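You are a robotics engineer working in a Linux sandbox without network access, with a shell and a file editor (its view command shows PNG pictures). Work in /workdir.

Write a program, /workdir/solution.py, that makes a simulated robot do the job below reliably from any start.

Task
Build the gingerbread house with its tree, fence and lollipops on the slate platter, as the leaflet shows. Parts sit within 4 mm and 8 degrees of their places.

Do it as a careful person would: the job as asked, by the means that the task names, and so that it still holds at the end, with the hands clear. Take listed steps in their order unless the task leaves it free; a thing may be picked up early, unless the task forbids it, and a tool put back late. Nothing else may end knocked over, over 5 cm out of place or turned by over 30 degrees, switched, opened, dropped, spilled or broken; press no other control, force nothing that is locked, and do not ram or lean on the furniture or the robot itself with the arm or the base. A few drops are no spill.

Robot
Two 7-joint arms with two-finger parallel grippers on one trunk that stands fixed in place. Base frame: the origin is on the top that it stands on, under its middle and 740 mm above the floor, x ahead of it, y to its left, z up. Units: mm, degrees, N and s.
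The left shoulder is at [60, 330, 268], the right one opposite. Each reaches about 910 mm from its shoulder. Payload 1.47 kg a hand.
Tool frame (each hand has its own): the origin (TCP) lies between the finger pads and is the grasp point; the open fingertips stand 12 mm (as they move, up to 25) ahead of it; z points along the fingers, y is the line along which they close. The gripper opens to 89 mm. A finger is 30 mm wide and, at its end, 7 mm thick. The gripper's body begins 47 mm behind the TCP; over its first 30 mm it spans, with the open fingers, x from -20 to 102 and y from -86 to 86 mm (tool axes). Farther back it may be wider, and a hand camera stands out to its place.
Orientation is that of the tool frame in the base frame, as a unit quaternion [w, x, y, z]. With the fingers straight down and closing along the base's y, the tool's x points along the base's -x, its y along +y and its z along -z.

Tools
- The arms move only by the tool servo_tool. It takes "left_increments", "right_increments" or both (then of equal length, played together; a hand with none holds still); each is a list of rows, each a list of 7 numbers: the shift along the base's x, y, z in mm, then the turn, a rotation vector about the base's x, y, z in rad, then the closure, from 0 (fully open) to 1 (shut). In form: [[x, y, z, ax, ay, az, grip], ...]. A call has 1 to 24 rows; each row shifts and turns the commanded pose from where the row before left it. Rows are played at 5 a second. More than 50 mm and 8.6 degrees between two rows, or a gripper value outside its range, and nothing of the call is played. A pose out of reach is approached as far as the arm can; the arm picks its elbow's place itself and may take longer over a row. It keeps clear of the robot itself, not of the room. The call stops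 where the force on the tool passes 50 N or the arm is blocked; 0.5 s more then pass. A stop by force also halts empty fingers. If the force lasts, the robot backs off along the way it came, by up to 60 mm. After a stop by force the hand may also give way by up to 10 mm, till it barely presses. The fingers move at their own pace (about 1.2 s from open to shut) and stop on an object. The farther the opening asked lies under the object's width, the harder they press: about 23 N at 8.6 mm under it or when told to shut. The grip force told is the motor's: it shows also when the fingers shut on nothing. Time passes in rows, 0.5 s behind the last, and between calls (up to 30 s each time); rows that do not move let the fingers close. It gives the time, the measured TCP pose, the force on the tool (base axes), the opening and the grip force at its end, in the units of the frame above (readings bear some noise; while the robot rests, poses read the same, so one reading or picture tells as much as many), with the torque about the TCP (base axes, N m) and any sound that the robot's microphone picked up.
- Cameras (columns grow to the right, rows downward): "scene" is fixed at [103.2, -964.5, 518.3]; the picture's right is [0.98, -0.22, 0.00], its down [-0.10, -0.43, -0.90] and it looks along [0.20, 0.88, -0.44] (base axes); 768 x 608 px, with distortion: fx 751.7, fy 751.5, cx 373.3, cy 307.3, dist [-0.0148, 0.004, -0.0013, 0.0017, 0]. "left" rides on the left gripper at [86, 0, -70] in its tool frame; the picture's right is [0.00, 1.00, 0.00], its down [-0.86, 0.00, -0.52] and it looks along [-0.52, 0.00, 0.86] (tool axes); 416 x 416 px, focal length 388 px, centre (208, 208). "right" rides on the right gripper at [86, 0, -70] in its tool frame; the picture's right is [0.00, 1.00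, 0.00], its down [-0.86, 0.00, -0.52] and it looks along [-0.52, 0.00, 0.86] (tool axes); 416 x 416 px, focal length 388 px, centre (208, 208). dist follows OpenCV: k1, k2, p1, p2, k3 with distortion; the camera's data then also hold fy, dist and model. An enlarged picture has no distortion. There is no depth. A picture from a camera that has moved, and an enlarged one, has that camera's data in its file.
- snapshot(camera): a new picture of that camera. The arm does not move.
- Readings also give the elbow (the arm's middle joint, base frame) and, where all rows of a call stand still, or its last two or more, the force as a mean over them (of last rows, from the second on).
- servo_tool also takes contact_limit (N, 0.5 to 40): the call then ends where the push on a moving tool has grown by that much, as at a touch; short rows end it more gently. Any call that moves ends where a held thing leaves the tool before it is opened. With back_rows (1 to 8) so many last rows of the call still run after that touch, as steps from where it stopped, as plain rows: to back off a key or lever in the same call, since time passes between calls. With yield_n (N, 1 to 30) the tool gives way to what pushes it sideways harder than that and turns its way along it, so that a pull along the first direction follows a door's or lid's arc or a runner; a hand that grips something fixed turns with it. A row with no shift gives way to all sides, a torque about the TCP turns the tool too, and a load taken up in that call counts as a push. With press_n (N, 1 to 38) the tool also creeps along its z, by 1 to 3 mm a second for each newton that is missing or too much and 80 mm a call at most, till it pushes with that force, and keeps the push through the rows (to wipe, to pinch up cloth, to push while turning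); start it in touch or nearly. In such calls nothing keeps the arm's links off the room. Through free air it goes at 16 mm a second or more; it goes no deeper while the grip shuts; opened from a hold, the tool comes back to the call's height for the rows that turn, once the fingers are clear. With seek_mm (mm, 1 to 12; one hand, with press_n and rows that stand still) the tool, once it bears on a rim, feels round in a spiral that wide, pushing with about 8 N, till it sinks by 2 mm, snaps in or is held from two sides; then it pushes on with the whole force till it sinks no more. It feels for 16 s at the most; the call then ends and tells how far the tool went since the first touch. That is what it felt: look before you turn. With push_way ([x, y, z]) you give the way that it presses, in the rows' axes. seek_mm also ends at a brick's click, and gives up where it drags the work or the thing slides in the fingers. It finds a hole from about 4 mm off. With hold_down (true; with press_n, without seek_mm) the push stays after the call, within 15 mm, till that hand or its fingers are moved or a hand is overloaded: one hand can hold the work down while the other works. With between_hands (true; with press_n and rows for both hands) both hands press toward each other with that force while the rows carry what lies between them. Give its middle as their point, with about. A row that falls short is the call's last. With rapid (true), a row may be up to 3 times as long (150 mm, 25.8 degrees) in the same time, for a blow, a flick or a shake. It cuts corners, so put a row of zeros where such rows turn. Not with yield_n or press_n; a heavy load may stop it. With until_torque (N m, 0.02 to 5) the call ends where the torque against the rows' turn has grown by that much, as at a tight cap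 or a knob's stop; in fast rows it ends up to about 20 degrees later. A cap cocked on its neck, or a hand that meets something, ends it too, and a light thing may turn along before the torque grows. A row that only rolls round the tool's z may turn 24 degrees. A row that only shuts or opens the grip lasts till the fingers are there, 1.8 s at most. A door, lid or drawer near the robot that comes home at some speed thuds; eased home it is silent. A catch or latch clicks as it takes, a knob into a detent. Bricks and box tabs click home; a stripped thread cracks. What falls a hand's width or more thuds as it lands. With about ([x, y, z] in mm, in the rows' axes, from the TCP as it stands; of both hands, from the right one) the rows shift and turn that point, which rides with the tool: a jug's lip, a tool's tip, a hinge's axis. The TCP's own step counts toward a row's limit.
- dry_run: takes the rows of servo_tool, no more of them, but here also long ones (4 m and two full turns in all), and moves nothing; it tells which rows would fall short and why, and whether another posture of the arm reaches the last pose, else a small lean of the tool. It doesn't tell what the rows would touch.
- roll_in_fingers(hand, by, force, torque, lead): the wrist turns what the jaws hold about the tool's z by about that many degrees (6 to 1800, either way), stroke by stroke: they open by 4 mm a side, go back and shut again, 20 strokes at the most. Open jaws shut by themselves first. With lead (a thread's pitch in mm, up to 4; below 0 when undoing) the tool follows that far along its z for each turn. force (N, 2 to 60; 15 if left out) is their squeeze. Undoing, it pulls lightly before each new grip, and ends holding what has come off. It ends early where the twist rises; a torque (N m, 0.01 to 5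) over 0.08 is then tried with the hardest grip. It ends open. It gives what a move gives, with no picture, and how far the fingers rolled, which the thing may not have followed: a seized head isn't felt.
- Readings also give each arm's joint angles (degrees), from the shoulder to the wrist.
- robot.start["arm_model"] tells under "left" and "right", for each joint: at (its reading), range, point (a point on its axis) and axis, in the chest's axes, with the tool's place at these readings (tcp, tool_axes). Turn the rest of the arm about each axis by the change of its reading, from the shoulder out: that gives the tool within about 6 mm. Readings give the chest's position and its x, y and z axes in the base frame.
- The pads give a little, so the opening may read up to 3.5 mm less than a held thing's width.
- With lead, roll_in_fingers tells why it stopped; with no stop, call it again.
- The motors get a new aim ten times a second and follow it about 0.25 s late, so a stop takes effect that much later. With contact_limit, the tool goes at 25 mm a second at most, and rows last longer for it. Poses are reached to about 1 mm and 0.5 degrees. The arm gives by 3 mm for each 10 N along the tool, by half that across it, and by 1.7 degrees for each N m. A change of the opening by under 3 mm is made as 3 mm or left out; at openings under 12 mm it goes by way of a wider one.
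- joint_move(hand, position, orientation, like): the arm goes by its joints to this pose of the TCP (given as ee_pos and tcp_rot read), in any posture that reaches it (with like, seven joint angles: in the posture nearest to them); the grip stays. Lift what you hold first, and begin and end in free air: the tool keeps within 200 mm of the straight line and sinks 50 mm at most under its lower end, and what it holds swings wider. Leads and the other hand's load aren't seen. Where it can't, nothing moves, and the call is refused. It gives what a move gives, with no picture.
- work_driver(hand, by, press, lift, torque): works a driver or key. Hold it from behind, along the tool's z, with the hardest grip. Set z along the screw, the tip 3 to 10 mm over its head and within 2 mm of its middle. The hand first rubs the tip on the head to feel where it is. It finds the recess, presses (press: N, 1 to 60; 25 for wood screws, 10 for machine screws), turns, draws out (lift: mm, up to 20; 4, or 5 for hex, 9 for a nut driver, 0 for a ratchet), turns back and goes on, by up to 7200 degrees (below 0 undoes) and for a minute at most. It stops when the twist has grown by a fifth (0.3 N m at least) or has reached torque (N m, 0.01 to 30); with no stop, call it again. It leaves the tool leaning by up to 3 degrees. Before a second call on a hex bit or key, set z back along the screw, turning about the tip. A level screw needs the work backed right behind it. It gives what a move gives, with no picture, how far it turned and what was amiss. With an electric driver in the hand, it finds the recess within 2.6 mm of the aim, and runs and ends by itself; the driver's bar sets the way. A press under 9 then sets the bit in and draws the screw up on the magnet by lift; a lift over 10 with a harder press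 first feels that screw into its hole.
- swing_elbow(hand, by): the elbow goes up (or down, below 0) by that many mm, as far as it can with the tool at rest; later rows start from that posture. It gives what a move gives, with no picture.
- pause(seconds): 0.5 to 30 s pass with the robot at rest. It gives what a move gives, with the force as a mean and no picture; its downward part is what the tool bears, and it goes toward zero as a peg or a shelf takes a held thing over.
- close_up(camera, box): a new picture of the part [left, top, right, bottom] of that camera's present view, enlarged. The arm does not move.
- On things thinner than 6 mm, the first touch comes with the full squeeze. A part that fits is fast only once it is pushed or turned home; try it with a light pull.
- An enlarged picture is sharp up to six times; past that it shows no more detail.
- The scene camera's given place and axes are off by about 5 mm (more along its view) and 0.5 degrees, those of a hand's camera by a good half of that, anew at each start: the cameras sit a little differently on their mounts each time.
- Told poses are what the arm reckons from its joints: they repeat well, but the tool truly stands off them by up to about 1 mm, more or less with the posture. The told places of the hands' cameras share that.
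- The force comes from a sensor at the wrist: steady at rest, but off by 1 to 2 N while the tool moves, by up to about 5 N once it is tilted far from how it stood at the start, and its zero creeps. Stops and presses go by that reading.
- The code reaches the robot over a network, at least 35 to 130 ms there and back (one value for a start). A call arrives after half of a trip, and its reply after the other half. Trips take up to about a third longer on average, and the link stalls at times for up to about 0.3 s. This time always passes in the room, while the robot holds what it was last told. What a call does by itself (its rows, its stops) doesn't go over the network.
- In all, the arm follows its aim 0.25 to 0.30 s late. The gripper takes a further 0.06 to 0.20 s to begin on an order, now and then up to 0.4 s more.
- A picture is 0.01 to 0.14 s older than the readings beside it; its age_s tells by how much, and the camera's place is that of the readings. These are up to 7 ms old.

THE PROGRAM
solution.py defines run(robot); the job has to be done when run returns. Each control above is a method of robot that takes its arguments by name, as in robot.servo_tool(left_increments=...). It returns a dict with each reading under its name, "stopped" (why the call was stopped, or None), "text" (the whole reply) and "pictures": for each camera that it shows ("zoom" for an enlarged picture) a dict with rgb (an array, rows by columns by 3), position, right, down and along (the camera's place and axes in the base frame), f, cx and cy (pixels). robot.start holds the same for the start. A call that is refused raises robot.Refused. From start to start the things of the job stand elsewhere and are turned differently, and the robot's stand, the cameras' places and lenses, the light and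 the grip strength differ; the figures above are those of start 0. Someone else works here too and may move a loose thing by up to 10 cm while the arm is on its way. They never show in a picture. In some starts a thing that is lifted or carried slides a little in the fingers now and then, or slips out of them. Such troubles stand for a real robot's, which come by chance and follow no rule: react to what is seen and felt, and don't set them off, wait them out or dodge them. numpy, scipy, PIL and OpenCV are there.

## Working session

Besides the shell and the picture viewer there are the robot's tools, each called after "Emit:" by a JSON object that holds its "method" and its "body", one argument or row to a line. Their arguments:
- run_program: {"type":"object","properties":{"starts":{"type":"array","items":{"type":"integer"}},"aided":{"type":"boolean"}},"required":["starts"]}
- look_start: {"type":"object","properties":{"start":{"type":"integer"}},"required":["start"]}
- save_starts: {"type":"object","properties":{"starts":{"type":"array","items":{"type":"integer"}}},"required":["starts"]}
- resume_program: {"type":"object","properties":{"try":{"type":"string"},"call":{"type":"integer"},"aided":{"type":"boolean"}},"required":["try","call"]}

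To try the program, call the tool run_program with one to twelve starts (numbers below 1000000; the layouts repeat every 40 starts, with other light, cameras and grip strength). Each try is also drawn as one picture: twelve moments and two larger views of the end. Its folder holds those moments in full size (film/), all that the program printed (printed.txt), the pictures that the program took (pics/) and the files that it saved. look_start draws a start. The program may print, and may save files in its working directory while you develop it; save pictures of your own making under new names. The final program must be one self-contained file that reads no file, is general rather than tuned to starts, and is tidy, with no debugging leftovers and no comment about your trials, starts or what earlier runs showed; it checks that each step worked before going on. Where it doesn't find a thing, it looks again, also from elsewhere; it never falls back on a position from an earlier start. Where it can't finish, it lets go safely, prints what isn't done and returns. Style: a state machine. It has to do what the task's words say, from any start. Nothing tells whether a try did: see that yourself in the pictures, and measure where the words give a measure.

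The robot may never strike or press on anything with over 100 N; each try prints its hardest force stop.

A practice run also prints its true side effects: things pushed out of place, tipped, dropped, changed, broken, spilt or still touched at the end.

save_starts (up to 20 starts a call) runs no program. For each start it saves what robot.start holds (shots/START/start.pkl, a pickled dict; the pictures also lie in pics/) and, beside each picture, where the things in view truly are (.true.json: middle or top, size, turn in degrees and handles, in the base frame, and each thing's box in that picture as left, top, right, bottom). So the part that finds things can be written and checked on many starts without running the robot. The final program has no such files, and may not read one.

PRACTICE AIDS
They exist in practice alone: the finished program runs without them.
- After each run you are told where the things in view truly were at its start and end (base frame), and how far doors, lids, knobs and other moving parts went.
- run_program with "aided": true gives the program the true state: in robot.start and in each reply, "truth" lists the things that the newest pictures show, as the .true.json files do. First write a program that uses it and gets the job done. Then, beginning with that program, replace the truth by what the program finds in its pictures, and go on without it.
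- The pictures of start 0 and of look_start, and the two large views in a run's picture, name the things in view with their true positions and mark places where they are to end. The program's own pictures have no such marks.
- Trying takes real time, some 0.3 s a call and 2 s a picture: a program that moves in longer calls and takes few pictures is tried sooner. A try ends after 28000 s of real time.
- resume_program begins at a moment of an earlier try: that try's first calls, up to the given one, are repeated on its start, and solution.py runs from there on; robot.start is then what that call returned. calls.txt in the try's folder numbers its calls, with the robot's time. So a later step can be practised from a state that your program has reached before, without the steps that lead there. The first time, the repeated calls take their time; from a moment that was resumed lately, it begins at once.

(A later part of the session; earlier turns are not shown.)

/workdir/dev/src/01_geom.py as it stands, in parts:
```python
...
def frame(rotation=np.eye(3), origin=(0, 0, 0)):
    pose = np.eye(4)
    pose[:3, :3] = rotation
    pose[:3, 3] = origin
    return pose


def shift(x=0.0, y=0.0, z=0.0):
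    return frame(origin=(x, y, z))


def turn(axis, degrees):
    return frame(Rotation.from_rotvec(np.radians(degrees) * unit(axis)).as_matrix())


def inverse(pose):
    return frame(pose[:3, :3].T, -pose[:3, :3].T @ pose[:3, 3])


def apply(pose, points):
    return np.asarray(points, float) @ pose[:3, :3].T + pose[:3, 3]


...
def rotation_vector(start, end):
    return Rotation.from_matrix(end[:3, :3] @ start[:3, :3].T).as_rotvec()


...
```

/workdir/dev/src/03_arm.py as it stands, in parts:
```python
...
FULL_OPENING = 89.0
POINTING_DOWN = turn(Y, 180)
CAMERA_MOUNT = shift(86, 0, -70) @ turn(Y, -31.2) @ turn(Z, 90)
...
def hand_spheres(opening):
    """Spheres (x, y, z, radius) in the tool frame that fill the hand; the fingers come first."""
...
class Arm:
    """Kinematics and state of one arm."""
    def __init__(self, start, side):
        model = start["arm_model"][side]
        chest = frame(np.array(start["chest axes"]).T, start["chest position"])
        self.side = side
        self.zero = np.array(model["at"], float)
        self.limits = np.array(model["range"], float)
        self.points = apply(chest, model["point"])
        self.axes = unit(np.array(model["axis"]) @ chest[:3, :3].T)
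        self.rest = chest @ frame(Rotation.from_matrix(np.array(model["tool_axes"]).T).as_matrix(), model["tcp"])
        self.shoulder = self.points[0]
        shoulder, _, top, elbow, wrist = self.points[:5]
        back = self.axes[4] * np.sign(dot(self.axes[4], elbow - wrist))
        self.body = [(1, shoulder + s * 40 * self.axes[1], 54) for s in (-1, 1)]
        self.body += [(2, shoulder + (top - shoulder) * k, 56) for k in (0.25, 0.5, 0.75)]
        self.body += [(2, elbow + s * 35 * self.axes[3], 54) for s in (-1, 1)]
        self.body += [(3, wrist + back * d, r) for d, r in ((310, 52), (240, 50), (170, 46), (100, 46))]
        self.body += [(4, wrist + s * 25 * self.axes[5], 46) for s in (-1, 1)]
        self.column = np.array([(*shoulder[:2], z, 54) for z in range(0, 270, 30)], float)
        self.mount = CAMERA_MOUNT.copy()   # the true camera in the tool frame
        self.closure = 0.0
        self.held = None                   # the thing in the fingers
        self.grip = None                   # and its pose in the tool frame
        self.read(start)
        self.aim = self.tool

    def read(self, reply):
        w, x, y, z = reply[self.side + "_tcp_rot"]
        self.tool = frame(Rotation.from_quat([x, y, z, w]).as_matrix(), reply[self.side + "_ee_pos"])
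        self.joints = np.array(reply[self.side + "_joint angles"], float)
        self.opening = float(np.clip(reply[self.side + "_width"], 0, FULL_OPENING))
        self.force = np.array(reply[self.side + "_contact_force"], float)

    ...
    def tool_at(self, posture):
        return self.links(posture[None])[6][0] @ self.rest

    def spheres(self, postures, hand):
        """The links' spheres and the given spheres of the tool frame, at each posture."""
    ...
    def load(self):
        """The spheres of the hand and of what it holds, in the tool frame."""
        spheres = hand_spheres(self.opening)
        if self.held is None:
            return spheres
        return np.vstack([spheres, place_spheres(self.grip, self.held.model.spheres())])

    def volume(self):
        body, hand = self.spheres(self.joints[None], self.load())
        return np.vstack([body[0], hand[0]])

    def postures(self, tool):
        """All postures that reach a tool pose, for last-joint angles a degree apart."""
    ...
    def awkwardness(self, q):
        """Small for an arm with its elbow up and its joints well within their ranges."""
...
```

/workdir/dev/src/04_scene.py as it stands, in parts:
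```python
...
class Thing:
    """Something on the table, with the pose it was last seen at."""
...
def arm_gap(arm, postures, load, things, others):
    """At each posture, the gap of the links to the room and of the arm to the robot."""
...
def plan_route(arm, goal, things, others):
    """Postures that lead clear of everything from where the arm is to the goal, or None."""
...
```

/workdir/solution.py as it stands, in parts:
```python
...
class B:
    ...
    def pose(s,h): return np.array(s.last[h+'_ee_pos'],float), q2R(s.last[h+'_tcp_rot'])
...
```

```bash
cd /workdir; cat > dev/src/05_rig.py <<'E'
# ----------------------------------------------------------------------------- motion


class Trouble(Exception):
    """A step did not work."""


PARKED = {"left": shift(280, 380, 420) @ turn(Z, 45) @ POINTING_DOWN,
          "right": shift(250, -540, 420) @ turn(Z, -60) @ POINTING_DOWN}
EMPTY_BELOW = 2.5
MAX_ROWS = 24


class Rig:
    """The robot's controls, with the state of both arms kept up to date."""

    def __init__(self, robot):
        self.robot = robot
        self.arms = {side: Arm(robot.start, side) for side in ("left", "right")}
        self.parking, self.parked_volume = {}, {}
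        for side, arm in self.arms.items():
            options = arm.postures(PARKED[side])
            self.parking[side] = options[np.argmin(arm.awkwardness(options))]
            body, hand = arm.spheres(self.parking[side][None], hand_spheres(FULL_OPENING))
            self.parked_volume[side] = np.vstack([body[0], hand[0], arm.column])

    def other(self, arm):
        return self.arms["left" if arm.side == "right" else "right"]

    def other_volume(self, arm, parked=False):
        other = self.other(arm)
        return self.parked_volume[other.side] if parked else np.vstack([other.volume(), other.column])

    def call(self, control, **arguments):
        try:
            reply = getattr(self.robot, control)(**arguments)
        except self.robot.Refused as refusal:
            raise Trouble(f"{control} was refused: {refusal}")
        for arm in self.arms.values():
            arm.read(reply)
        return reply["stopped"]

    def rest(self, seconds=0.8):
        self.call("pause", seconds=seconds)

    def jaws(self, arm, opening):
        arm.closure = float(np.clip(1 - opening / FULL_OPENING, 0, 1))
        self.call("servo_tool", **{arm.side + "_increments": [[0, 0, 0, 0, 0, 0, arm.closure]]})

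    def glide(self, arm, tools, pace=25.0, **options):
        """Straight moves through tool poses, at most pace mm a row. Tells why it stopped, or None."""
        rows = []
        for a, b in zip([arm.tool, *tools], tools):
            distance, angle = gap(a, b)
            count = int(np.ceil(max(distance / pace, angle / 7.5, 1)))
            step = np.concatenate([b[:3, 3] - a[:3, 3], rotation_vector(a, b)]) / count
            rows += [step.tolist() + [arm.closure]] * count
        for first in range(0, len(rows), MAX_ROWS):
            stopped = self.call("servo_tool", **{arm.side + "_increments": rows[first:first + MAX_ROWS]}, **options)
            if stopped:
                return stopped
        return None

    def move(self, arm, tools, pace=25.0):
        """Like glide, through free air."""
        stopped = self.glide(arm, tools, pace)
        if arm.held is not None and arm.opening < EMPTY_BELOW:
            raise Trouble("the part has left the fingers")
        if stopped or gap(arm.tool, tools[-1])[0] > 6:
            raise Trouble(f"the {arm.side} arm fell short: {stopped}")

    def swing(self, arm, posture):
        tool = arm.tool_at(posture)
        x, y, z, w = Rotation.from_matrix(tool[:3, :3]).as_quat().tolist()
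        stopped = self.call("joint_move", hand=arm.side, position=tool[:3, 3].tolist(),
                            orientation=[w, x, y, z], like=posture.tolist())
        if stopped:
            raise Trouble(f"the {arm.side} arm was stopped: {stopped}")

    def travel(self, arm, posture, things):
        """Brings an arm to a posture, clear of everything; a load is carried slowly."""
        route = plan_route(arm, posture, things, self.other_volume(arm))
        if route is None:
            raise Trouble(f"no free way for the {arm.side} arm")
        if arm.held is None:
            for stop in route:
                if np.abs(stop - arm.joints).max() > 1:
                    self.swing(arm, stop)
            return
        tools = []
        for a, b in zip([arm.joints, *route], route):
            count = int(np.abs(b - a).max() / 6) + 2
            tools += [arm.tool_at(q) for q in np.linspace(a, b, count)[1:]]
        self.move(arm, tools, 35.0)

    def park(self, arm, things):
        if np.abs(arm.joints - self.parking[arm.side]).max() > 8:
            self.travel(arm, self.parking[arm.side], things)


E
cat > dev/src/06_view.py <<'E'
# ----------------------------------------------------------------------------- views

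PICTURE_SIZE = 416
FOCAL_LENGTH = 388.0


def camera_pose(picture):
    axes = np.column_stack([picture["right"], picture["down"], picture["along"]])
    return frame(Rotation.from_matrix(axes).as_matrix(), picture["position"])


def aiming(target, distance, azimuth, elevation):
    """The tool pose whose camera looks at a target, heading along azimuth and down by elevation."""
    looking_ahead = frame(np.column_stack([Y, Z, X]))
    camera = shift(*target) @ turn(Z, azimuth) @ turn(Y, elevation) @ shift(-distance) @ looking_ahead
    return camera @ inverse(CAMERA_MOUNT)


class View:
    """A picture, the pose of its camera and the parts of the robot that may hide things in it."""

    def __init__(self, picture, arm, robot):
        self.rgb = picture["rgb"].astype(np.float32)
        self.f, self.centre = picture["f"], np.array([picture["cx"], picture["cy"]]) - 0.5
        self.arm, self.robot = arm, robot
        self.told = camera_pose(picture)
        self.pose = self.told @ arm.correction

    def project(self, points):
        p = apply(inverse(self.pose), points)
        return self.centre + self.f * p[..., :2] / np.maximum(p[..., 2:], 1.0)

    def on_level(self, pixels, z):
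        """Where the rays through pixels meet a level plane."""
        xy = (np.asarray(pixels, float) - self.centre) / self.f
        rays = np.concatenate([xy, np.ones_like(xy[..., :1])], axis=-1) @ self.pose[:3, :3].T
        return self.pose[:3, 3] + rays * (z - self.pose[2, 3]) / np.minimum(rays[..., 2:], -1e-3)

    def frames(self, pixels, border=3):
        return ((pixels > border) & (pixels < PICTURE_SIZE - 1 - border)).all(-1)


E
sed -i 's/        self.mount = CAMERA_MOUNT.copy()   # the true camera in the tool frame/        self.correction = np.eye(4)        # the true camera in the frame of the told one/; /self.aim = self.tool/d' dev/src/03_arm.py
cat > dev/build.py <<'E'
import sys,glob
# usage: build.py out [extra files...]   (concatenates dev/src/*.py and the extras)
out=sys.argv[1]
parts=[open(f).read() for f in sorted(glob.glob('/workdir/dev/src/*.py'))]+[open(f).read() for f in sys.argv[2:]]
open(out,'w').write('\n\n\n'.join(p.strip('\n') for p in parts)+'\n')
E
mkdir -p dev/x; cat > dev/x/survey.py <<'E'
import pickle, time
def run(robot):
    rig=Rig(robot)
    things=[Thing("trunk",np.eye(4)),Thing("leaflet",shift(420,-100,0)@turn(Y,36)),Thing("leaflet",shift(420,-400,0)@turn(Y,36))]
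    log=[]
    def shoot(arm,name):
        rig.rest()
        r=robot.snapshot(camera=arm.side)
        p=r['pictures'][arm.side]
        log.append(dict(name=name,side=arm.side,picture=p,truth=r.get('truth'),tools={s:a.tool for s,a in rig.arms.items()},joints={s:a.joints for s,a in rig.arms.items()},openings={s:a.opening for s,a in rig.arms.items()}))
        m=inverse(CAMERA_MOUNT)@inverse(arm.tool)@camera_pose(p)
        return m
    def go(arm,tool):
        q=arm.postures(tool); 
        if not len(q): print('unreachable'); return False
        g=arm_gap(arm,q,hand_spheres(89),things,rig.other_volume(arm))
        c=arm.awkwardness(q)+100*(g<5)
        rig.travel(arm,q[np.argmin(c)],things)
        return True
    for a in rig.arms.values(): rig.park(a,things)
    for side,spots in (("left",[(200,110),(440,90),(420,-200)]),("right",[(200,-190),(210,-520),(440,-500)])):
        arm=rig.arms[side]
        for x,y in spots:
            try:
                if go(arm,aiming((x,y,0),490,0,90 if x<300 else 85)):
                    m=shoot(arm,'survey')
                    print(side,x,y,m[:3,3].round(1),end=' | ')
            except Trouble as e: print(e)
        rig.park(arm,things)
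    T={}
    for l in log:
        for t in l['truth']: T[(t['name'],tuple(t['centre']))]=t
    P=[t for t in T.values() if t['name']=='slate platter'][0]
    L=[t for t in T.values() if t['name']=='gingerbread leaflet'][0]
    things=[things[0],Thing("leaflet",shift(*L['centre'][:2],0)@turn(Z,L['yaw']+90)@shift(-96)@turn(Y,36))]
    c=np.array([*P['centre'][:2],10.])
    for side,views in (("left",[(-10,75,300),(-70,60,300),(60,70,280)]),("right",[(10,75,300),(70,60,300),(-60,70,280)])):
        arm=rig.arms[side]
        for az,el,d in views:
            try:
                if go(arm,aiming(c,d,az,el)): m=shoot(arm,'platter'); print(m[:3,3].round(1),end=' ')
            except Trouble as e: print(e)
        rig.park(arm,things)
    print(len(T))
    pickle.dump(dict(start=robot.start,log=log),open('log.pkl','wb'))
E
python3 dev/build.py dev/lib.py; python3 dev/build.py solution.py dev/x/survey.py; cd dev; python3 - <<'E'
from lib import *
import pickle,time
s=pickle.load(open('../shots/0/start.pkl','rb'))
class R: start=s
rig=Rig(R)
print(rig.parking)
things=[Thing("trunk",np.eye(4)),Thing("leaflet",shift(420,-100,0)@turn(Y,36))]
for a in rig.arms.values():
    t=time.time();print(plan_route(a,rig.parking[a.side],things,rig.other_volume(a)),time.time()-t)
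    print(inverse(a.tool)@camera_pose(s['pictures'][a.side])-CAMERA_MOUNT)
print(aiming((400,0,0),490,0,58.8).round(2))
for side,spots in (("left",[(200,110),(440,90),(420,-200)]),("right",[(200,-190),(210,-520),(440,-500)])):
    arm=rig.arms[side]
    for x,y in spots:
        q=arm.postures(aiming((x,y,0),490,0,90 if x<300 else 85))
        print(side,x,y,len(q),end=' ')
        if len(q):
            g=arm_gap(arm,q,hand_spheres(89),things,rig.other_volume(arm,True)); c=arm.awkwardness(q)+100*(g<5); i=np.argmin(c); print(q[i].round(),c[i],g[i])
E
```

```text
{'left': array([-1.31459676e+01, -4.41970176e+01,  1.98610559e-01,  1.21238297e+02,
        1.47265791e-01,  1.02952571e+02, -1.48000000e+02]), 'right': array([ -15.65771716,  -37.13062594,  -18.94050934,  115.19730003,
        -11.48960501,  100.20980833, -153.        ])}
None 0.0029425621032714844
[[-2.20364788e-03  1.22489037e-04 -1.97514228e-04  1.19902560e+00]
 [-2.47957382e-06 -1.71827586e-03 -1.41656964e-03  5.74399026e-01]
 [ 3.21056841e-04 -1.99350873e-04 -1.20823197e-04  1.00000000e-01]
 [ 0.00000000e+00  0.00000000e+00  0.00000000e+00  0.00000000e+00]]
[array([ -15.65771716,  -37.13062594,  -18.94050934,  115.19730003,
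        -11.48960501,  100.20980833, -153.        ])] 0.03806900978088379
[[-4.41045020e-04  2.36317326e-04 -3.89817961e-04  4.00000000e-01]
 [-1.79152730e-07 -1.67344913e-04 -5.74718285e-04  0.00000000e+00]
 [ 4.04703246e-04 -3.89978562e-04 -2.36396718e-04 -2.00000000e-01]
 [ 0.00000000e+00  0.00000000e+00  0.00000000e+00  0.00000000e+00]]
[[ -1.     0.     0.   232.17]
 [  0.     1.     0.    -0.  ]
 [ -0.     0.    -1.   349.13]
 [  0.     0.     0.     1.  ]]
left 200 110 631 [  35.  -17.   -1.  110.   18.  113. -142.] 0.028233948713973556 65.15780779482748
left 440 90 158 [  25.   19.    0.   65.   12.  119. -151.] 0.016987213119429648 124.01423006599651
left 420 -200 0 right 200 -190 617 [  30.  -25.   -5.  115.   12.  118. -151.] 0.02644797149245128 64.46051481939742
right 210 -520 625 [-29. -19.  -0. 110. -17. 115. 147.] 0.02261336954436491 82.24007218927014
right 440 -500 218 [ -3.  13. -19.  74.  -6. 118. 156.] 0.25228534899321636 144.66784770479575
```

```bash
cd /workdir; python3 - <<'E'
import re
s=open('dev/src/05_rig.py').read()
s=s.replace('''shift(280, 380, 420) @ turn(Z, 45) @ POINTING_DOWN''','''shift(360, 380, 400) @ turn(Z, 170) @ POINTING_DOWN''').replace('shift(250, -540, 420) @ turn(Z, -60)','shift(300, -520, 400) @ turn(Z, 170)')
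open('dev/src/05_rig.py','w').write(s)
s=open('dev/x/survey.py').read()
s=s.replace('[(200,110),(440,90),(420,-200)]','[(200,110),(440,90)]').replace('[(200,-190),(210,-520),(440,-500)]','[(200,-190),(440,-200),(440,-500),(210,-520)]')
open('dev/x/survey.py','w').write(s)
E
python3 dev/build.py dev/lib.py; python3 dev/build.py solution.py dev/x/survey.py; cd dev; python3 - <<'E'
from lib import *
import pickle,time
for k in range(30):
  s=pickle.load(open(f'../shots/{k}/start.pkl','rb'))
  class R: start=s
  rig=Rig(R)
  if k==0: print({k:v.round() for k,v in rig.parking.items()})
  things=[Thing("trunk",np.eye(4)),Thing("leaflet",shift(420,-100,0)@turn(Y,36))]
  o=[]
  for a in rig.arms.values():
    r=plan_route(a,rig.parking[a.side],things,rig.other_volume(a)); o.append(None if r is None else len(r))
    o.append((inverse(a.tool)@camera_pose(s['pictures'][a.side])-CAMERA_MOUNT)[:3,3].round(1)); o.append(a.tool[:3,3].round())
  print(k,*o)
E
```

```text
{'left': array([ -8., -31.,  -1., 117.,  -0.,  94., -19.]), 'right': array([-37., -31.,  -1., 117.,  -0.,  94., -28.])}
0 1 [1.2 0.6 0.1] [460. -46. 262.] 1 [ 0.4  0.  -0.2] [ 378. -519.  346.]
1 1 [ 0.8 -0.6  0.1] [463.  -5. 334.] 1 [ 0.1 -0.1 -0.4] [ 318. -451.  246.]
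2 1 [ 1.3 -0.1  0.1] [450. 108. 258.] 1 [ 0.3 -0.  -0.2] [ 437. -307.  278.]
3 1 [ 1.  -0.1  0.2] [458. -71. 258.] 1 [ 0.1 -0.2 -0.5] [ 352. -424.  323.]
4 1 [-0.5  0.2  0.2] [463.  10. 248.] 1 [ 0.2  0.5 -0.2] [ 363. -380.  334.]
5 1 [-0.5  0.1  0. ] [390. -34. 296.] 1 [0.6 0.1 0.1] [ 419. -484.  300.]
6 1 [ 0.  -0.7  0.2] [458. -66. 216.] 1 [0.7 0.2 0.3] [ 395. -505.  285.]
7 1 [-0.5  0.8  0. ] [384. -77. 333.] 1 [ 0.7  0.4 -0.5] [ 363. -515.  320.]
8 1 [0.9 0.8 0.3] [570.  22. 240.] 1 [ 0.5 -0.2 -0.5] [ 455. -452.  244.]
9 1 [-0.8  0.6  0.2] [462.   2. 265.] 1 [ 0.6  0.4 -0.4] [ 401. -388.  314.]
10 1 [-0.6 -0.3  0.3] [498. -34. 283.] 1 [ 0.4  0.3 -0.5] [ 375. -520.  330.]
11 1 [0.9 0.6 0.3] [488.  47. 216.] 2 [ 0.6 -0.2 -0.5] [ 399. -334.  310.]
12 1 [0.4 0.8 0.1] [462. -16. 318.] 1 [ 0.5 -0.1 -0.3] [ 186. -710.  346.]
13 1 [ 0.6  0.4 -0.3] [462.   3. 275.] 1 [ 0.3 -0.3 -0.6] [ 392. -507.  291.]
14 1 [-0.5 -0.2  0. ] [455. -80. 269.] 1 [-0.   0.  -0.6] [ 336. -513.  347.]
15 1 [ 0.1 -0.8  0.2] [462.  -5. 273.] 1 [-0.1  0.  -0.4] [ 218. -698.  346.]
16 1 [-0.5  0.   0.1] [462. -15. 345.] 1 [ 0.4  0.2 -0.3] [ 415. -522.  277.]
17 1 [ 0.8 -0.4  0.1] [497. -46. 217.] 1 [ 0.3 -0.4 -0.2] [ 437. -446.  291.]
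18 1 [ 1.  -0.2  0.2] [462. -27. 255.] 1 [ 0.  -0.5 -0.4] [  68. -730.  300.]
19 1 [ 1.  -0.1  0.2] [464. -10. 296.] 2 [ 0.2 -0.2 -0.3] [ 407. -334.  306.]
20 1 [ 0.3 -0.8  0.2] [463.  24. 249.] 1 [-0.2 -0.  -0.5] [ 446. -460.  281.]
21 1 [-0.1 -0.4  0.4] [459. -60. 255.] 1 [ 0.1 -0.2 -0.3] [ 348. -508.  346.]
22 1 [1.1 0.5 0. ] [384. -76. 324.] 1 [ 0.6 -0.2 -0.5] [ 359. -530.  265.]
23 1 [0.7 0.8 0.1] [462. -22. 308.] 1 [ 0.5 -0.2 -0.7] [ 187. -710.  322.]
24 1 [0.8 0.5 0.3] [382.  88. 292.] 2 [ 0.5 -0.2 -0.7] [ 382. -261.  315.]
25 1 [-0.4 -0.1 -0.1] [454.  88. 250.] 1 [ 0.4  0.3 -0.6] [ 451. -418.  331.]
26 1 [1.  0.6 0.2] [462.  40. 265.] 2 [ 0.7 -0.2 -0.5] [ 423. -327.  276.]
27 1 [-0.2  0.2 -0. ] [463.   1. 340.] 1 [ 0.5  0.  -0.2] [ 462. -457.  255.]
28 1 [-0.1 -0.8  0.3] [459. -64. 217.] 1 [-0.1  0.  -0.5] [ 186. -710.  257.]
29 1 [-0.6  0.7  0.1] [532.  40. 289.] 1 [0.5 0.2 0. ] [ 450. -433.  301.]
```

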